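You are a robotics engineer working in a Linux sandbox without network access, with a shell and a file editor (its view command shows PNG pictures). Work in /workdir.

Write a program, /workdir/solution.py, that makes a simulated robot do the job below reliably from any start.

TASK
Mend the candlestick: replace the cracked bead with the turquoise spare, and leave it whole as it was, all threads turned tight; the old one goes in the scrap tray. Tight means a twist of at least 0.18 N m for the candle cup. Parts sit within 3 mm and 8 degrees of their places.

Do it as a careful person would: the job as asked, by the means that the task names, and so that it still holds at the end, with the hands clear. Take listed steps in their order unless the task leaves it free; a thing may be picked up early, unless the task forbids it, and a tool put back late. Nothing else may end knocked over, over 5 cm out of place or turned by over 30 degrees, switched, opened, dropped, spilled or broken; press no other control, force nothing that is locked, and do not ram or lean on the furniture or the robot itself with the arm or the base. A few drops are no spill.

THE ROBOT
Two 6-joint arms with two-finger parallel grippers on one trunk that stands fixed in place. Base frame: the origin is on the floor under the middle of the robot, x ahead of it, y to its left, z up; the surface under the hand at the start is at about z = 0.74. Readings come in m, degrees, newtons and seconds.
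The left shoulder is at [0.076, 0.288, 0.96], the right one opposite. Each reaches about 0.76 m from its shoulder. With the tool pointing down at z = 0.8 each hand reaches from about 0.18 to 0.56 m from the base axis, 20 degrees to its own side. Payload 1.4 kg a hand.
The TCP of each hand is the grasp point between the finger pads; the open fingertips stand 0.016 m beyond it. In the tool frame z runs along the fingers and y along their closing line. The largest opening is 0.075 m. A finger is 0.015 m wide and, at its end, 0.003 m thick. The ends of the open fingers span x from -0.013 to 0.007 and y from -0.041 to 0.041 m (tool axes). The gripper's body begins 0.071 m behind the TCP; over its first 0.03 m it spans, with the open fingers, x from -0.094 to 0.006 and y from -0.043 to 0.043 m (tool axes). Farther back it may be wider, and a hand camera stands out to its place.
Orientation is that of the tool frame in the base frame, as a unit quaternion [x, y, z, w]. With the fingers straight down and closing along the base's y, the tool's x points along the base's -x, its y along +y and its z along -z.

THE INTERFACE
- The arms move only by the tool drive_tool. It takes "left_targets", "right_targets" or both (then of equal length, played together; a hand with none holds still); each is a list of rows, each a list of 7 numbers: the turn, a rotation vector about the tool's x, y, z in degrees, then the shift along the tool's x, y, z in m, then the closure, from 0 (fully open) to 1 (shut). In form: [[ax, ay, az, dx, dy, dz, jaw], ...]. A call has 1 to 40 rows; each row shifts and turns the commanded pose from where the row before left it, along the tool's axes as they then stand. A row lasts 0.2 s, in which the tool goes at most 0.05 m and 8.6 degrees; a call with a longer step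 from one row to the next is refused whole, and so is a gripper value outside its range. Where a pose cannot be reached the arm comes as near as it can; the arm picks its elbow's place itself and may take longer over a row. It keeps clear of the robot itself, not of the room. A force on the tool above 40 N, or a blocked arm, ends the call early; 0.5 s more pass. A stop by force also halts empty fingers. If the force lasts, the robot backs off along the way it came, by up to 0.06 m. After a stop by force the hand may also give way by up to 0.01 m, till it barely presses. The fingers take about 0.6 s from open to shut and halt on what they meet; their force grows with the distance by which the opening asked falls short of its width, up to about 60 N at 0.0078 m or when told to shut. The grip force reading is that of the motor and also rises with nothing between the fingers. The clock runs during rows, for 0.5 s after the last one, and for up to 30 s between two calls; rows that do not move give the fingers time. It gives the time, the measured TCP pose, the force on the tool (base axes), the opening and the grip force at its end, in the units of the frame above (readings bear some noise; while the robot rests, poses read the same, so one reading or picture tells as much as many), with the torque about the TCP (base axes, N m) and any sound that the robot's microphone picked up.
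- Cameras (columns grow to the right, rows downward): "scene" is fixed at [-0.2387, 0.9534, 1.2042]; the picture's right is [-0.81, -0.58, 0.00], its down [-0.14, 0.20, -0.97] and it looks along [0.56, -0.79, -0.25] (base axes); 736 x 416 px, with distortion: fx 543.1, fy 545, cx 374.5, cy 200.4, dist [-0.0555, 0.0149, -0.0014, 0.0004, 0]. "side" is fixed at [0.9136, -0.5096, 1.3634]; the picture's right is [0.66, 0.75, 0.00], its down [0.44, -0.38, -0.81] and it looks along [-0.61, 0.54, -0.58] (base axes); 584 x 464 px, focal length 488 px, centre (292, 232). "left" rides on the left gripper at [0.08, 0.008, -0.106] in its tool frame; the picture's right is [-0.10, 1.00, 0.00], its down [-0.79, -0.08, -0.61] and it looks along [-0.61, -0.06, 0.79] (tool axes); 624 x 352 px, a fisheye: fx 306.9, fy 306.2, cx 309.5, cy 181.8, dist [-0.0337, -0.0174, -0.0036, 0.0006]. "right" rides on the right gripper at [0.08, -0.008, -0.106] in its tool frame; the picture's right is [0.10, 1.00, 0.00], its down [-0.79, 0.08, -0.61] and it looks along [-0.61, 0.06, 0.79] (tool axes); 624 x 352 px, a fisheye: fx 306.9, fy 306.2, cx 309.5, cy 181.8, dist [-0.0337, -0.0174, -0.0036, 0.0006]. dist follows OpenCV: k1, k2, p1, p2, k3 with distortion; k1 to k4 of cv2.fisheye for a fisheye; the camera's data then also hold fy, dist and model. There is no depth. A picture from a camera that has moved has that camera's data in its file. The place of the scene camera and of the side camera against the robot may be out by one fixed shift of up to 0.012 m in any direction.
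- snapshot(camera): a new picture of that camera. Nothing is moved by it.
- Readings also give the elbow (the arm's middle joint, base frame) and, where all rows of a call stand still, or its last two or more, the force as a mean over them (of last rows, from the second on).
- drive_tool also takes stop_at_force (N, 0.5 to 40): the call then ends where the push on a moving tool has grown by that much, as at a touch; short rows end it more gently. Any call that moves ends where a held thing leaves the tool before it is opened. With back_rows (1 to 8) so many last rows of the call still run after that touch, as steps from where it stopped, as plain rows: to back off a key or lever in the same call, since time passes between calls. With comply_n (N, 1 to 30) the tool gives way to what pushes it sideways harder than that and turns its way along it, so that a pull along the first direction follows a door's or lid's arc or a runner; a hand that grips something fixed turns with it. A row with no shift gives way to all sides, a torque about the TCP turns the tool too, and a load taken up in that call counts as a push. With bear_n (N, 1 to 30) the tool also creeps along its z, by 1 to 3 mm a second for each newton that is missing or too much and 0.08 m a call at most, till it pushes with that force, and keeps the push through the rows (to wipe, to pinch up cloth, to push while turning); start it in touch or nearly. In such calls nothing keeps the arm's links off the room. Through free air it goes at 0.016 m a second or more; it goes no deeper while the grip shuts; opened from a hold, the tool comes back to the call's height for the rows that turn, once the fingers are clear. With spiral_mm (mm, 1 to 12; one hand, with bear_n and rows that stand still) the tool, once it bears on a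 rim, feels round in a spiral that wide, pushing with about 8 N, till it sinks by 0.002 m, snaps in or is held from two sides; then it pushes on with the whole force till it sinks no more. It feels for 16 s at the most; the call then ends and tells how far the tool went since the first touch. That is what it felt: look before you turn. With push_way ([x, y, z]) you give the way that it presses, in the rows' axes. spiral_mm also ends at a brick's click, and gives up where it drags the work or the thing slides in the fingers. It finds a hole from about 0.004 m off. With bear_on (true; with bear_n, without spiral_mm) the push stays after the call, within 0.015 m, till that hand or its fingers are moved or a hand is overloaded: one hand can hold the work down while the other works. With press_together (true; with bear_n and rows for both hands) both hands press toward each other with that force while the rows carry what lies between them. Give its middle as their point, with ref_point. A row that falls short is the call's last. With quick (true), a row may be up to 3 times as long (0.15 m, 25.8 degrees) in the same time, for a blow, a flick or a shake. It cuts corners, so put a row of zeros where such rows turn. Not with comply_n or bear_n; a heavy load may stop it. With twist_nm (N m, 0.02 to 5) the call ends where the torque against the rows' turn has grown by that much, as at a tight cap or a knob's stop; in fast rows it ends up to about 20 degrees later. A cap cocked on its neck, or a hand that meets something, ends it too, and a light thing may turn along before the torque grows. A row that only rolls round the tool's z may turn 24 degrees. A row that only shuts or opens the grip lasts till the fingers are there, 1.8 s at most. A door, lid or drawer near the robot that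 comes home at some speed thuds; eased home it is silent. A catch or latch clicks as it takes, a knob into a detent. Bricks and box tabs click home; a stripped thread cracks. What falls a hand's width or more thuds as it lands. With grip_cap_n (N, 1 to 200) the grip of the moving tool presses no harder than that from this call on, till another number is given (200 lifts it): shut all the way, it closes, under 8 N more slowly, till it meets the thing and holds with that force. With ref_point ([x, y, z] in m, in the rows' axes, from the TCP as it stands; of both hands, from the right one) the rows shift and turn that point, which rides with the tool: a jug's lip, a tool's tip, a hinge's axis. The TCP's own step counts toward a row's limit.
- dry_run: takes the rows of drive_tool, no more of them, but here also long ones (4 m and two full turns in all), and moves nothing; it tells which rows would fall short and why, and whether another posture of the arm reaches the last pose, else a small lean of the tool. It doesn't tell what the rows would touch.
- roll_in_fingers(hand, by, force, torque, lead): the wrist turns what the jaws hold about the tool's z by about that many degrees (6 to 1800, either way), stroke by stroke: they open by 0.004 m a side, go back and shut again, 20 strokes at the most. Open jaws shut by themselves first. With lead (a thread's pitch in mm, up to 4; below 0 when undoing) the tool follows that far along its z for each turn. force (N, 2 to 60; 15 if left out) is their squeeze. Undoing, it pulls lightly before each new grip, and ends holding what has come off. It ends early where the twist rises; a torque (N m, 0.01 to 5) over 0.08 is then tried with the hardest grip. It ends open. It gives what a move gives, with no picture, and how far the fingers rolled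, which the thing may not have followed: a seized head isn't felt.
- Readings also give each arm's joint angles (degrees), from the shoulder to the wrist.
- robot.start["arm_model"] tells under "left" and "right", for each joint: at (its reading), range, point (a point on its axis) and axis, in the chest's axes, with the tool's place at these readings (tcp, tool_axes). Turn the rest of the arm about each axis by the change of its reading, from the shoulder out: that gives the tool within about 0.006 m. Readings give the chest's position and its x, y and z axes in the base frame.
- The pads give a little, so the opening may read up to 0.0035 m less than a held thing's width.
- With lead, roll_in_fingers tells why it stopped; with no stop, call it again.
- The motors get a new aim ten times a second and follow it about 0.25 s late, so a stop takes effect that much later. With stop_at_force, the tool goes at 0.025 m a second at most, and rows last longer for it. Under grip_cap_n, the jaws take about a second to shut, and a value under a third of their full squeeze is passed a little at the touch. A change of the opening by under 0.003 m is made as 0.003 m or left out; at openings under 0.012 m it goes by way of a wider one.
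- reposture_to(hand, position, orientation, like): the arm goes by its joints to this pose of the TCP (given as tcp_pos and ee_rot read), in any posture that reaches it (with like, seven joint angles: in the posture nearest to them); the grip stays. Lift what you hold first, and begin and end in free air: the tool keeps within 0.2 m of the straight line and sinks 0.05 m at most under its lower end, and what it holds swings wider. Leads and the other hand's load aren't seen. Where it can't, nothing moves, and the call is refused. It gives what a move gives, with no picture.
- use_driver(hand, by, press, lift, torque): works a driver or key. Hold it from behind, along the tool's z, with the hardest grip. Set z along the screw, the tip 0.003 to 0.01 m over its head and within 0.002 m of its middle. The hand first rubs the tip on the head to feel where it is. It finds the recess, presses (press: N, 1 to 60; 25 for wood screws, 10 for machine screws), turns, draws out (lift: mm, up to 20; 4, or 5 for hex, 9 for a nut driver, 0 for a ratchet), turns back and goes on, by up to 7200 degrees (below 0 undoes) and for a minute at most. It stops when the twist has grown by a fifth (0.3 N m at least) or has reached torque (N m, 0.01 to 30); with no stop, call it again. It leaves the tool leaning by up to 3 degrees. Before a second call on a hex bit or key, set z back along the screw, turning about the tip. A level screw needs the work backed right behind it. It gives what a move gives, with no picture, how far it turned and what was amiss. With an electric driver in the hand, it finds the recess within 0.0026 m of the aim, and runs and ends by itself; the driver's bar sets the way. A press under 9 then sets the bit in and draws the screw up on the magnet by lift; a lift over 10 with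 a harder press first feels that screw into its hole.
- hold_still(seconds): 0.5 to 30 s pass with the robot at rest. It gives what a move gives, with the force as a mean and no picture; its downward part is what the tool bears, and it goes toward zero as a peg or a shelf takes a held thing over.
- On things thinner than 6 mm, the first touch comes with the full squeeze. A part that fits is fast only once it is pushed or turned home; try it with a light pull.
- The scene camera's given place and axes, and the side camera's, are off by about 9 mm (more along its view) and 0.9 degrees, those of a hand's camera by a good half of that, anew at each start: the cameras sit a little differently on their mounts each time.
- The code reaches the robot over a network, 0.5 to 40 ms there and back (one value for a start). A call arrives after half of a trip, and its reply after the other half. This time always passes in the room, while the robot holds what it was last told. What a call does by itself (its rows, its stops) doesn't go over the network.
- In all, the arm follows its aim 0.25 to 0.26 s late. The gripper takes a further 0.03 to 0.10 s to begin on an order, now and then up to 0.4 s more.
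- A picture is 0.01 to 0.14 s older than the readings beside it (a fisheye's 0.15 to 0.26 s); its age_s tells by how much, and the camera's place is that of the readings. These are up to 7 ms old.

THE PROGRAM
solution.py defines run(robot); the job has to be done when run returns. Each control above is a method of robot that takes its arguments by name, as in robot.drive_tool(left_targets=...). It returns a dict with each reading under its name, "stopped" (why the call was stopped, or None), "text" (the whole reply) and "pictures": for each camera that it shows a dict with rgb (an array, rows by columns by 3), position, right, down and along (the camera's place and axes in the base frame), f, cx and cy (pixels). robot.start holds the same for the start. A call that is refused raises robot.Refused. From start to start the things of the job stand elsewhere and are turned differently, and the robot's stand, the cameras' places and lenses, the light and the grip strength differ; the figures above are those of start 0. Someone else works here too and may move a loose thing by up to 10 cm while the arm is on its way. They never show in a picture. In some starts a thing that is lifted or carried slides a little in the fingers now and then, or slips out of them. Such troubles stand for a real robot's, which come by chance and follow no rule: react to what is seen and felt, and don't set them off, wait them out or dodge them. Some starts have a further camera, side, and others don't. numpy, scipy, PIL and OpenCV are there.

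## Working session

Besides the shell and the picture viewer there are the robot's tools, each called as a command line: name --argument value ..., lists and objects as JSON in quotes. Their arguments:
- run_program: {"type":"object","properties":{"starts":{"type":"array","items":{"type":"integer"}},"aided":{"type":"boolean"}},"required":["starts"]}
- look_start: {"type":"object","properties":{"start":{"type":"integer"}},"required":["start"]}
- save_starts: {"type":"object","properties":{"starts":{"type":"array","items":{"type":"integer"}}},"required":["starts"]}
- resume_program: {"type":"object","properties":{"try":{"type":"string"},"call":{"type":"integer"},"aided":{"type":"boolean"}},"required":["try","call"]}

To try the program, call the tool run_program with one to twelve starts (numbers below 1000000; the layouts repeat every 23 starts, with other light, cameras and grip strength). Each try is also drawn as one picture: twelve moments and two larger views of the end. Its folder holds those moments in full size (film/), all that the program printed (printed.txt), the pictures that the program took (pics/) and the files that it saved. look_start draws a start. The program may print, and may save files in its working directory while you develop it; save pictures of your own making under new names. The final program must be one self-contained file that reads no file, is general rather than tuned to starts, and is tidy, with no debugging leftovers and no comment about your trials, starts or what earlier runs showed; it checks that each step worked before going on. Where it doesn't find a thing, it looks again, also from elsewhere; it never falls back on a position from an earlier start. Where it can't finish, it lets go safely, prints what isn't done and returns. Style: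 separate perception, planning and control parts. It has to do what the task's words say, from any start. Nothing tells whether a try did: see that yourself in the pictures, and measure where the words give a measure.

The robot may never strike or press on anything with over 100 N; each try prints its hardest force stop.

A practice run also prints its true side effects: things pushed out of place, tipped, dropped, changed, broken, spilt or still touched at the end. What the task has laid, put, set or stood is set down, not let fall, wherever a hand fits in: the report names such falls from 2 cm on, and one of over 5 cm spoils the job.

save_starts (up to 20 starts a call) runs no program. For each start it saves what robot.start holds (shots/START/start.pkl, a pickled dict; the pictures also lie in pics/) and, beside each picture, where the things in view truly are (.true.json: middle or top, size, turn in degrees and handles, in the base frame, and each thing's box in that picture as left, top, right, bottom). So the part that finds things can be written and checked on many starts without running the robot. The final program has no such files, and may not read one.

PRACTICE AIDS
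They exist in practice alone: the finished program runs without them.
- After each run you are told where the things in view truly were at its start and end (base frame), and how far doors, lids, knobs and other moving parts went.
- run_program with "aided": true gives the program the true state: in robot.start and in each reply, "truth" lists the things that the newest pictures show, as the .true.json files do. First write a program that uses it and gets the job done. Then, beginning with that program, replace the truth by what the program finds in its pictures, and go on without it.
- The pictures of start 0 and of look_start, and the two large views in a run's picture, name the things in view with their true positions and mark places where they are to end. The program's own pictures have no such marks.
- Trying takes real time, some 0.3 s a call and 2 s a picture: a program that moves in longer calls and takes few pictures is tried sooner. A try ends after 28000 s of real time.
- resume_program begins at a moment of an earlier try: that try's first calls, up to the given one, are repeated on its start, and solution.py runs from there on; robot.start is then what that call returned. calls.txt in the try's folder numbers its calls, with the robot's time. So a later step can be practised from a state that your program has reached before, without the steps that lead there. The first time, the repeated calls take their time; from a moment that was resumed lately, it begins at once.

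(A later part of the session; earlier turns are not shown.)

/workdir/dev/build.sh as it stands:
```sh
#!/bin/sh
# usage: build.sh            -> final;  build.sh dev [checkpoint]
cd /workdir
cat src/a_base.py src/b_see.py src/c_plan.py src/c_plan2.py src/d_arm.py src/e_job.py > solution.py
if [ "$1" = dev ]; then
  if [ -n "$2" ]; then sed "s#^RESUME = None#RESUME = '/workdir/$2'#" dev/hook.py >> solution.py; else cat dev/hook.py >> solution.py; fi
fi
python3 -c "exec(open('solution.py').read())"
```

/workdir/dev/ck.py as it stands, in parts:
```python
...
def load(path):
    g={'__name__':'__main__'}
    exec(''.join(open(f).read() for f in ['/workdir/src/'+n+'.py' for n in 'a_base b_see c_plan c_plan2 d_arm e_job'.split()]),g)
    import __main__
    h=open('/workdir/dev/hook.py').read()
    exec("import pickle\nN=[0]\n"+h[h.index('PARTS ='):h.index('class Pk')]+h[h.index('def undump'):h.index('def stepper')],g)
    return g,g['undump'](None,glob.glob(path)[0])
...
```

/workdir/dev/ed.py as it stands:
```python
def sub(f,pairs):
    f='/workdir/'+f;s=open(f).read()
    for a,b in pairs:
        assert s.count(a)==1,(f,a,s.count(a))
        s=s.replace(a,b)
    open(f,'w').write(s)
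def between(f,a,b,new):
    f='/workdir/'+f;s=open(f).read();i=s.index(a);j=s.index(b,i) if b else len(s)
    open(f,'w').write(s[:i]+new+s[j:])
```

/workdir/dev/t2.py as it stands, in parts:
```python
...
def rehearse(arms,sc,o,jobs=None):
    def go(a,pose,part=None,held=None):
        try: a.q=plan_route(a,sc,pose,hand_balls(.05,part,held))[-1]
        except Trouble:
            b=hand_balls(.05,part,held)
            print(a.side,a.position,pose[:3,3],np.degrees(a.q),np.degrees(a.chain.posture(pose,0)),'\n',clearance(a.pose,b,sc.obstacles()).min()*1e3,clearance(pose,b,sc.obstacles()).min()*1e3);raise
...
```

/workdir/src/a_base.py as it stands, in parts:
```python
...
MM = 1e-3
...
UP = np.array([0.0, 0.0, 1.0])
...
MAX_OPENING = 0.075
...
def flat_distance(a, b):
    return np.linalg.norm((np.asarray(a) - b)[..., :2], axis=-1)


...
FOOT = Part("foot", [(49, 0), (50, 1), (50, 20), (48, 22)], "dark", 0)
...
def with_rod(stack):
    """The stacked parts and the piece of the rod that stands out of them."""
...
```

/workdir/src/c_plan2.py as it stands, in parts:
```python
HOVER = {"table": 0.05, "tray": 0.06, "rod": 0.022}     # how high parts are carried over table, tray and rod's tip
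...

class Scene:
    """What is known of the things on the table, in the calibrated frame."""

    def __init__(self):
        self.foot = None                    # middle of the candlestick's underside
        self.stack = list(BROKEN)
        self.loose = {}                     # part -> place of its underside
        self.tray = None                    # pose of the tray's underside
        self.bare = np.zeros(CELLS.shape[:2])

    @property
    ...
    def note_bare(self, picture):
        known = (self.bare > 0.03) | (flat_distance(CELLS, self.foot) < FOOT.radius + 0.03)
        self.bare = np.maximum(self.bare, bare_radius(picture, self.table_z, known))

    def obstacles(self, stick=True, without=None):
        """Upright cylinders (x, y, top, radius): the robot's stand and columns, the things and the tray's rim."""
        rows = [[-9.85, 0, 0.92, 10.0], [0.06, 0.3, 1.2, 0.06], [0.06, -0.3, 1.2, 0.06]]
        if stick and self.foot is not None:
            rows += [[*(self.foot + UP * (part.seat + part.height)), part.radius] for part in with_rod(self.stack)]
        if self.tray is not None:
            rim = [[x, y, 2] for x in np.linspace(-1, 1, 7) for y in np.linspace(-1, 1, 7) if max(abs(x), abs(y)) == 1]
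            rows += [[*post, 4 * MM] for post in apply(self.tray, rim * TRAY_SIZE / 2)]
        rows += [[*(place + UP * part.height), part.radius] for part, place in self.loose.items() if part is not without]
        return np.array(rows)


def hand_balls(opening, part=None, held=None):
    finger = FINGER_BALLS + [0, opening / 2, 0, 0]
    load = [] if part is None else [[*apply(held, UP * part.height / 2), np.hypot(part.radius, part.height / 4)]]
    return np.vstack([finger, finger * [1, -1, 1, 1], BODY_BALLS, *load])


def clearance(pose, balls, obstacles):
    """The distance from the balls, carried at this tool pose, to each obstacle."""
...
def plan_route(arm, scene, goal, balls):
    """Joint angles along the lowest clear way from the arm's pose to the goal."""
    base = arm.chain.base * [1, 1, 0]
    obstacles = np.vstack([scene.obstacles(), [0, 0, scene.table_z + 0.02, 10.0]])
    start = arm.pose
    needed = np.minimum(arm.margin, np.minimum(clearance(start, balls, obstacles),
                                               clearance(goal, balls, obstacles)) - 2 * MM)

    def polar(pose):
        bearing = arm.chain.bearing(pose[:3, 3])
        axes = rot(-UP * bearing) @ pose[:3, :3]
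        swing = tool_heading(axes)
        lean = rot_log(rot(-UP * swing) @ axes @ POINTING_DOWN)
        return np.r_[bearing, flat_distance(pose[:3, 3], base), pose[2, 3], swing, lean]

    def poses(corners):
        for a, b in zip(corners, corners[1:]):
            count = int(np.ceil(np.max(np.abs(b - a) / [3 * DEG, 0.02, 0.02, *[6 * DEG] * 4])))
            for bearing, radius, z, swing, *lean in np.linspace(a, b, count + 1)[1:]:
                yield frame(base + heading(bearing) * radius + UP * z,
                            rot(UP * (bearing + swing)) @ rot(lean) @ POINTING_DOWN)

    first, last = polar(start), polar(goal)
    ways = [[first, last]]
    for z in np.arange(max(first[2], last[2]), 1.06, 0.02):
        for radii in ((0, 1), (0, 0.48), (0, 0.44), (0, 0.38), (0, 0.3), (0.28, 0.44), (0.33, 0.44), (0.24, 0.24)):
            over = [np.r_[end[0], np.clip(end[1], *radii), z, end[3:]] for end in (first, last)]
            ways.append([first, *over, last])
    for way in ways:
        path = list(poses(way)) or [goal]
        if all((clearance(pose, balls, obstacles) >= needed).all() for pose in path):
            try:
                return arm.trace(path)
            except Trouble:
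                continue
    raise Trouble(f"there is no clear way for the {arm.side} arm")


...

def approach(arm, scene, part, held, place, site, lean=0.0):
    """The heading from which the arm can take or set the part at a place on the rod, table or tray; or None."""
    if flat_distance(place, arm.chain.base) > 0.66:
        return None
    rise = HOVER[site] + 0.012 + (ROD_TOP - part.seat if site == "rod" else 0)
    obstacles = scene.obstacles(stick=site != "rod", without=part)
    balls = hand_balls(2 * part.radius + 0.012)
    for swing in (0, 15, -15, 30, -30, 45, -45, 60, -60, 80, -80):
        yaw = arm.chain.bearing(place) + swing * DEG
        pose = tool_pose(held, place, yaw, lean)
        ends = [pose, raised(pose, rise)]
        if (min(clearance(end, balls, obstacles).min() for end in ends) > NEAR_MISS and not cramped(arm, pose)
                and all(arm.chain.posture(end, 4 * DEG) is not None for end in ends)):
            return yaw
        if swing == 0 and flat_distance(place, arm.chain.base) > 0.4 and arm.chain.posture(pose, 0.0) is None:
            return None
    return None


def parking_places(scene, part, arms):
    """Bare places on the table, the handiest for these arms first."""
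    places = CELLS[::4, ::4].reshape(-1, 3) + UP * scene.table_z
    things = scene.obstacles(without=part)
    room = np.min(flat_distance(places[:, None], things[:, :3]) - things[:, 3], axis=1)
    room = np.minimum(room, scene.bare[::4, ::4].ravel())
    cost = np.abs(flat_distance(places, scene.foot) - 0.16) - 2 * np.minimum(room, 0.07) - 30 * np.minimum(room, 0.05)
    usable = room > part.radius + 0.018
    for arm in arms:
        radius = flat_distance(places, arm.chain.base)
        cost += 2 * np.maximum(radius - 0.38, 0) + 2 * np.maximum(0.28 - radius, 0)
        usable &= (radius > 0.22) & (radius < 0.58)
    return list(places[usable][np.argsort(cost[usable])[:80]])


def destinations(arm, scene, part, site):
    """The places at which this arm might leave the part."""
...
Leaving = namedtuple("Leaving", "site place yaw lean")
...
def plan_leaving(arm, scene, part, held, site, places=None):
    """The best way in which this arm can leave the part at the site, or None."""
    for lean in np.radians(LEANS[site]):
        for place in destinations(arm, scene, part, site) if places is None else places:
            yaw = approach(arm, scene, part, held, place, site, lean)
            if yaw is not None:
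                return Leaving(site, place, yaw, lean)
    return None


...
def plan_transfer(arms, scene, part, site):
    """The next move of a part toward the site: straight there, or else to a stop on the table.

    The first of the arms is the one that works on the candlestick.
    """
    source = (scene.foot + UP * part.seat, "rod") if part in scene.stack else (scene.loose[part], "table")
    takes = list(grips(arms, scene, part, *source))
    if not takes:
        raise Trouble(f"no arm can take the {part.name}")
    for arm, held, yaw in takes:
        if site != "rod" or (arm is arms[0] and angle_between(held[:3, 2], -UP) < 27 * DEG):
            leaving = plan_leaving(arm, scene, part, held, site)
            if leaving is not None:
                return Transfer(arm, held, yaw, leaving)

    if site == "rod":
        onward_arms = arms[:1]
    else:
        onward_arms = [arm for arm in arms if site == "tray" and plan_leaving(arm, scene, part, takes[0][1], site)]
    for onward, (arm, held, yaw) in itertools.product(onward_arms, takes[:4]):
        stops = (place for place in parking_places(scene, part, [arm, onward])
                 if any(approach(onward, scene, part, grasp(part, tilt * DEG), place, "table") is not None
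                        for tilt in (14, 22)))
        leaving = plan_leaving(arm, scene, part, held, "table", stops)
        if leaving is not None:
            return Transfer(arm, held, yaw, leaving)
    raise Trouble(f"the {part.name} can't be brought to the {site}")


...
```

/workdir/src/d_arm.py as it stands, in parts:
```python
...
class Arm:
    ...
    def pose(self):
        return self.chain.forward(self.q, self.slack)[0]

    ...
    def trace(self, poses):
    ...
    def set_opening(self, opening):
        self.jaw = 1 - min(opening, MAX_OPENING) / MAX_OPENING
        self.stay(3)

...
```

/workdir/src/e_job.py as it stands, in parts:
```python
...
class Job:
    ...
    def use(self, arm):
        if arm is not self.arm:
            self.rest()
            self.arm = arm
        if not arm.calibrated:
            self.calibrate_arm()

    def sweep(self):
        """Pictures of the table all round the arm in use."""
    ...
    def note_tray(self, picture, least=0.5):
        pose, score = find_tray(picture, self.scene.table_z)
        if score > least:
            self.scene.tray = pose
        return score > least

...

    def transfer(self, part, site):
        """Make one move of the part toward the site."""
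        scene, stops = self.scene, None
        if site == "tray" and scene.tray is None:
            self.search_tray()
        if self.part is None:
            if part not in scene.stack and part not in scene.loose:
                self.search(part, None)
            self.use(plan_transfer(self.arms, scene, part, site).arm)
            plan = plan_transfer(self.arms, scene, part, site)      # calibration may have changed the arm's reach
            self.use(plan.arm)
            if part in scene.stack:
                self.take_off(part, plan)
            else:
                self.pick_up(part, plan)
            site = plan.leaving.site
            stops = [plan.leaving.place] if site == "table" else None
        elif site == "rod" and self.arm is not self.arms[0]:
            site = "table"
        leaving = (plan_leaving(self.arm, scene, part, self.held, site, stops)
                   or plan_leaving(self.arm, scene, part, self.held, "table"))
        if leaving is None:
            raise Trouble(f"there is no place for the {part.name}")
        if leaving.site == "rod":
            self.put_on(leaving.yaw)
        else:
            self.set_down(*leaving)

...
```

```bash
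cd /workdir && cat > /tmp/e3.py <<'E'
import sys; sys.path.insert(0,'/workdir/dev')
from ed import *
sub('src/c_plan2.py',[
('''        rows = [[-9.85, 0, 0.92, 10.0],''','''        rows = [[-9.845, 0, 0.92, 10.0],'''),
('''        if stick and self.foot is not None:
            rows += [[*(self.foot + UP * (part.seat + part.height)), part.radius] for part in with_rod(self.stack)]
''','''        if stick and self.foot is not None:     # it tips easily, so it counts as larger than it is
            rows += [[*(self.foot + UP * (part.seat + part.height + 8 * MM)), part.radius + 12 * MM * (part is not FOOT)]
                     for part in with_rod(self.stack)]
'''),
('''    """Joint angles along the lowest clear way from the arm's pose to the goal."""
    base = arm.chain.base * [1, 1, 0]
    obstacles = np.vstack([scene.obstacles(), [0, 0, scene.table_z + 0.02, 10.0]])
    start = arm.pose
    needed = np.minimum(arm.margin, np.minimum(clearance(start, balls, obstacles),
                                               clearance(goal, balls, obstacles)) - 2 * MM)
''','''    """Joint angles along the lowest way from the arm's pose to the goal that gives all things a wide berth."""
    base = arm.chain.base * [1, 1, 0]
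    obstacles = np.vstack([scene.obstacles(), [0, 0, scene.table_z + 0.02, 10.0]])
    start = arm.pose
    at_start, at_goal = (clearance(end, balls, obstacles) - 2 * MM for end in (start, goal))
    least = np.minimum(arm.margin, np.minimum(at_start, at_goal))

    def clear(pose, berth):
        """Near its ends the way may be as close to a thing as these are."""
        gone, to_go = (np.linalg.norm(pose[:3, 3] - end[:3, 3]) for end in (start, goal))
        wide = np.minimum(berth, np.minimum(at_start + 0.2 * gone, at_goal + 0.2 * to_go))
        distances = clearance(pose, balls, obstacles)
        return (distances >= least).all() and (berth == 0 or (distances >= wide)[:-1].all())
'''),
('''    for way in ways:
        path = list(poses(way)) or [goal]
        if all((clearance(pose, balls, obstacles) >= needed).all() for pose in path):
            try:
                return arm.trace(path)
''','''    for berth, way in itertools.product((0.04, 0.025, 0), ways):
        if all(clear(pose, berth) for pose in poses(way)):
            try:
                return arm.trace(list(poses(way)) or [goal])
''')])
sub('src/e_job.py',[
('''            self.use(plan_transfer(self.arms, scene, part, site).arm)
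            plan = plan_transfer(self.arms, scene, part, site)      # calibration may have changed the arm's reach
''','''            self.use(self.plan(part, site).arm)
            plan = self.plan(part, site)        # calibration may have changed the arm's reach
'''),
('''    def transfer(self, part, site):''','''    def plan(self, part, site):
        """Plan the part's next move; if there seems to be none, take a better look at the table."""
        try:
            return plan_transfer(self.arms, self.scene, part, site)
        except Trouble:
            self.arm.set_opening(MAX_OPENING)
            for picture in self.sweep():
                self.scene.note_bare(picture)
                self.note_tray(picture)
            return plan_transfer(self.arms, self.scene, part, site)

    def transfer(self, part, site):''')])
E
python3 /tmp/e3.py; sh dev/build.sh dev; python3 -m dev.v6 | tail -32 | awk 'NR%3==0'
sed 's/^        if all(clear(pose, berth) for pose in poses(way)):/        if all(clear(pose, berth) for pose in poses(way)) and not BER.__setitem__(0,berth):/; s/^HOVER =/BER=[0]\nHOVER =/' src/c_plan2.py > /tmp/c2.py; cp src/c_plan2.py /tmp/c2_orig.py; cp /tmp/c2.py src/c_plan2.py; sed "s/hand_balls(.05,part,held))\[-1\]$/hand_balls(.05,part,held))[-1];BER[0]<.04 and o.append(f'<{BER[0]}>')/" dev/t2.py > dev/t2b.py; python3 -m dev.t2b | sed -E 's/\[[-0-9. ]+\]//g' | cut -c1-200; cp /tmp/c2_orig.py src/c_plan2.py
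```

```text
[399.  78. 846.] [48. 48. 70. 44. 88.  2.] [160. 168. 171. 148. 153. 111.] 5
[362.  38. 858.] [48. 34. 90. 37. 88.  2.] [149. 158. 159. 137. 142. 161.] 7
[326.  -3. 870.] [ 48.  22. 105.  34.  88.   2.] [152. 160. 162. 138. 143. 214.] 7
[341. -45. 874.] [ 42.  19. 109.  34.  89.   2.] [126. 131. 132. 109. 107. 231.] 8
[378. -92. 874.] [ 33.  20. 107.  36.  89.   2.] [ 95.  95.  92.  67.  60. 232.] 8
[ 406. -144.  874.] [ 24.  21. 105.  38.  89.   2.] [ 88.  84.  80.  51.  46. 252.] 8
[ 426. -199.  874.] [ 15.  22. 103.  40.  89.   2.] [ 88.  85.  81.  52.  43. 286.] 3
[ 437. -257.  874.] [  7.  24. 102.  43.  90.   2.] [104. 106. 105.  80.  73. 332.] 3
[ 439. -316.  874.] [ -2.  25. 100.  45.  90.   2.] [142. 149. 151. 126. 127. 386.] 2
[ 440. -316.  820.] [ -2.  30. 106.  34.  90.   2.] [115. 124. 127. 110. 121. 373.] 3
0 l 7 7  cup:l14 pan:l14[0, -15] ron:l14 bea:l14 spa:r14 spa:l14 ron:l14 pan:l14 cup:l14 1s
1 r 7 7  cup:r14[0, -45] pan:r14[0, 15] ron:r14 bea:r14[0, -30] spa:r14 ron:r14 pan:r14 cup:r14[-45, 0] 1s
2 r 7 7  <0.025> cup:r14[0, 15] <0.025> <0.025> pan:r14[0, 15] <0.025> ron:r14 <0.025> bea:r14[0, -30]L22 spa:r14 ron:r14 pan:r14 <0.025> <0.025> cup:r14[15, 0] 2s
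3 r 7 7  cup:r14 pan:r14 ron:r14[0, 45] bea:r14 bea:l14 spa:r14 ron:r14[45, 0] pan:r14 cup:r14 2s
4 r 7 7  cup:r14 pan:r14 ron:r14[0, 30] bea:r14[0, 45] spa:r14 ron:r14[30, 0] pan:r14 cup:r14 1s
5 r 7 7  cup:r14[0, 15] pan:r14 ron:r14 bea:r14L12 spa:r14 ron:r14 pan:r14 cup:r14[15, 0] 1s
6 r 7 7  cup:r14 pan:r14[0, 80] ron:r14 bea:r22[0, -15]L22 spa:r14 ron:r14 pan:r14 cup:r14 2s
7 r 7 7  cup:r14 pan:r14[0, 45] ron:r14 bea:r18[0, -15]L22 spa:r14 ron:r14 pan:r14 cup:r14 1s
8 r 7 7  <0.025> cup:r14[0, 15] <0.025> pan:r14 <0.025> ron:r14[0, 15] <0.025> bea:r14 spa:r14 <0.025> <0.025> ron:r14[15, 0] pan:r14 <0.025> <0.025> cup:r14[15, 0] 1s
9 r 7 7  cup:r14 pan:r14[0, 80] ron:r14 bea:r14 bea:l14 spa:r14 ron:r14 pan:r14 cup:r14 1s
10 r 7 7  cup:r14[0, 60] pan:r14[0, 15] ron:r14 bea:r14[0, -15]L22 spa:r14 ron:r14 pan:r14 cup:r14[60, 0] 1s
11 r 7 7  cup:r14 <0> pan:r14[0, 15] <0> ron:r14 <0.025> bea:r14 spa:r14 <0.025> ron:r14 <0> <0> pan:r14[15, 0] cup:r14 1s
12 r 7 7  <0.025> cup:r14 pan:r14 ron:r14 bea:r14[0, -30] spa:r14 ron:r14 pan:r14 cup:r14 1s
13 l 7 7  cup:l14 pan:l14 ron:l14 bea:l10[0, 80]L-24 <0.025> <0.025> spa:l18 ron:l14 pan:l14 cup:l14 1s
14 r 7 7  cup:r14 pan:r14 ron:r14[0, 60] bea:r14 spa:r14 ron:r14[60, 0] pan:r14 cup:r14 1s
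15 r 7 7  cup:r14 pan:r14 ron:r14[0, 15] bea:r14 bea:l14L12 spa:r14 ron:r14[15, 0] pan:r14 cup:r14 1s
16 l 7 7  cup:l14 pan:l14[0, -60] ron:l14[0, 15] bea:l14 spa:r14 spa:l14 ron:l14[15, 0] pan:l14[-45, 0] cup:l14 1s
17 r 7 7  cup:r14 pan:r14 ron:r14 bea:r18L22 spa:r14 ron:r14 pan:r14 cup:r14 1s
18 r 7 7  <0.025> cup:r14[0, 15] <0.025> pan:r14 ron:r14 bea:r14[0, -15]L12 spa:r14 ron:r14 pan:r14 <0.025> <0.025> cup:r14[15, 0] 1s
19 r 7 7  cup:r14 pan:r14[0, 30] ron:r14 bea:r14L22 spa:r14 ron:r14 pan:r14[15, 0] cup:r14 1s
20 r 7 7  cup:r14 pan:r14 ron:r14 bea:r14 bea:l14L12 spa:r14 ron:r14 pan:r14 cup:r14 1s
21 r 7 7  cup:r14 <0.025> pan:r14 <0.025> ron:r14 bea:r14[0, -15] spa:r14 ron:r14 <0.025> <0.025> pan:r14 cup:r14 1s
22 r 7 7  <0.025> cup:r14[0, 15] <0.025> pan:r14 <0.025> ron:r14[0, 60] <0.025> bea:r14 bea:l14 spa:r14 <0.025> <0.025> ron:r14[60, 0] pan:r14 <0.025> <0.025> cup:r14[15, 0] 2s
```

```bash
cd /workdir && cat > /tmp/e4.py <<'E'
import sys; sys.path.insert(0,'/workdir/dev')
from ed import *
sub('src/c_plan2.py',[
('''(distances >= wide)[:-1].all())''','''(distances >= wide)[len(ROBOT):-1].all())'''),
('''        rows = [[-9.845, 0, 0.92, 10.0], [0.06, 0.3, 1.2, 0.06], [0.06, -0.3, 1.2, 0.06]]
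''','''        rows = list(ROBOT)
'''),
('''the robot's stand and columns, the things and the tray's rim."""''','''the robot itself, the things and the tray's rim."""'''),
('''

class Scene:''','''ROBOT = [[-9.845, 0, 0.92, 10.0], [0.06, 0.3, 1.2, 0.06], [0.06, -0.3, 1.2, 0.06]]     # its stand and columns, as obstacles


class Scene:'''),
('''def approach(arm, scene, part, held, place, site, lean=0.0):''','''def approach(arm, scene, part, held, place, site, lean=0.0, swings=SWINGS):'''),
('''    for swing in (0, 15, -15, 30, -30, 45, -45, 60, -60, 80, -80):
''','''    for swing in swings:
'''),
('''LEANS =''','''SWINGS = (0, 15, -15, 30, -30, 45, -45, 60, -60, 80, -80)       # degrees that the hand may be turned off the arm's line
LEANS ='''),
('''    for lean in np.radians(LEANS[site]):
        for place in destinations(arm, scene, part, site) if places is None else places:
            yaw = approach(arm, scene, part, held, place, site, lean)
            if yaw is not None:
                return Leaving(site, place, yaw, lean)
    return None
''','''    places = destinations(arm, scene, part, site) if places is None else places
    for swings, lean, place in itertools.product((SWINGS[:3], SWINGS), np.radians(LEANS[site]), places):
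        yaw = approach(arm, scene, part, held, place, site, lean, swings)
        if yaw is not None:
            return Leaving(site, place, yaw, lean)
    return None
'''),
('''        stops = (place for place in parking_places(scene, part, [arm, onward])
''','''        stops = [place for place in parking_places(scene, part, [arm, onward])[:40]
'''),
('''for tilt in (14, 22)))
''','''for tilt in (14, 22))]
'''),
('''    cost = np.abs(flat_distance(places, scene.foot) - 0.16) - 2 * np.minimum(room, 0.07) - 30 * np.minimum(room, 0.05)
''','''    cost = np.abs(flat_distance(places, scene.foot) - 0.18) + 3 * np.maximum(0.28 - places[:, 0], 0)
    cost -= 2 * np.minimum(room, 0.07) + 30 * np.minimum(room, 0.05)
''')])
E
python3 /tmp/e4.py; sh dev/build.sh dev
cat > dev/t2b.sh <<'E'
cp src/c_plan2.py /tmp/c2_orig.py
sed 's/^        if all(clear(pose, berth) for pose in poses(way)):/        if all(clear(pose, berth) for pose in poses(way)) and not BER.__setitem__(0,berth):/; s/^HOVER =/BER=[0]\nHOVER =/' /tmp/c2_orig.py > src/c_plan2.py; sed "s/hand_balls(.05,part,held))\[-1\]$/hand_balls(.05,part,held))[-1];BER[0]<.04 and o.append(f'<{BER[0]}>')/" dev/t2.py > dev/t2b.py; python3 -m dev.t2b | sed -E 's/\[[-0-9. ]+\]//g; s/:[lr]14 / /g' | cut -c1-200; cp /tmp/c2_orig.py src/c_plan2.py
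E
sh dev/t2b.sh
```

```text
0 l 7 7  cup pan:l14[0, -15] ron bea spa spa ron pan cup 1s
1 r 7 7  cup pan:r14[0, 15] ron bea:r14[0, -30] spa ron pan cup 1s
2 r 7 7  cup <0.025> pan:r14[0, 15] <0.025> ron:r14[0, -15] bea:r14[0, -15]L22 spa ron:r14[-15, 0] pan cup 1s
3 r 7 7  cup pan ron bea bea spa ron pan cup 3s
4 r 7 7  cup pan ron:r14[0, -15] bea:r14[0, 45] spa ron:r14[-15, 0] pan cup 1s
5 r 7 7  cup:r14[0, 15] pan ron bea:r14L12 spa ron pan cup:r14[15, 0] 1s
6 r 7 7  cup pan ron bea:r22[0, -15]L22 spa ron pan cup 2s
7 r 7 7  cup pan:r14[0, 15] ron bea:r18[0, -15]L22 spa ron pan cup 1s
8 r 7 7  cup pan ron:r14[0, 15] bea spa ron:r14[15, 0] pan cup 1s
9 r 7 7  cup pan ron bea bea spa ron pan cup 1s
10 r 7 7  cup:r14[0, 15] pan ron bea:r14[0, -15]L22 spa ron pan cup:r14[15, 0] 1s
11 r 7 7  cup <0.025> pan <0.025> ron <0.025> bea spa <0.025> ron <0.025> <0.025> pan cup 1s
12 r 7 7  cup pan ron bea:r14[0, -30] spa ron pan cup 1s
13 l 7 7  cup pan ron bea:l10[0, 80]L-24 <0.025> <0.025> spa:l18 ron pan cup 2s
14 r 7 7  cup pan ron bea spa ron pan cup 1s
15 r 7 7  cup pan ron bea bea:l14L12 spa ron pan cup 2s
16 l 7 7  cup pan ron:l14[0, -15] bea spa spa ron:l14[-15, 0] pan cup 2s
17 r 7 7  cup pan ron bea:r18L22 spa ron pan cup 2s
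18 r 7 7  cup pan ron bea:r14[0, -15]L12 spa ron pan cup 1s
19 r 7 7  cup pan:r14[0, 15] ron bea:r14L22 spa ron pan cup 1s
20 r 7 7  cup pan ron bea bea:l14L12 spa ron pan cup 1s
21 r 7 7  cup pan ron bea:r14[0, -15] spa ron pan cup 1s
22 r 7 7  <0.025> cup <0.025> pan ron bea bea spa ron pan <0.025> <0.025> cup 3s
```

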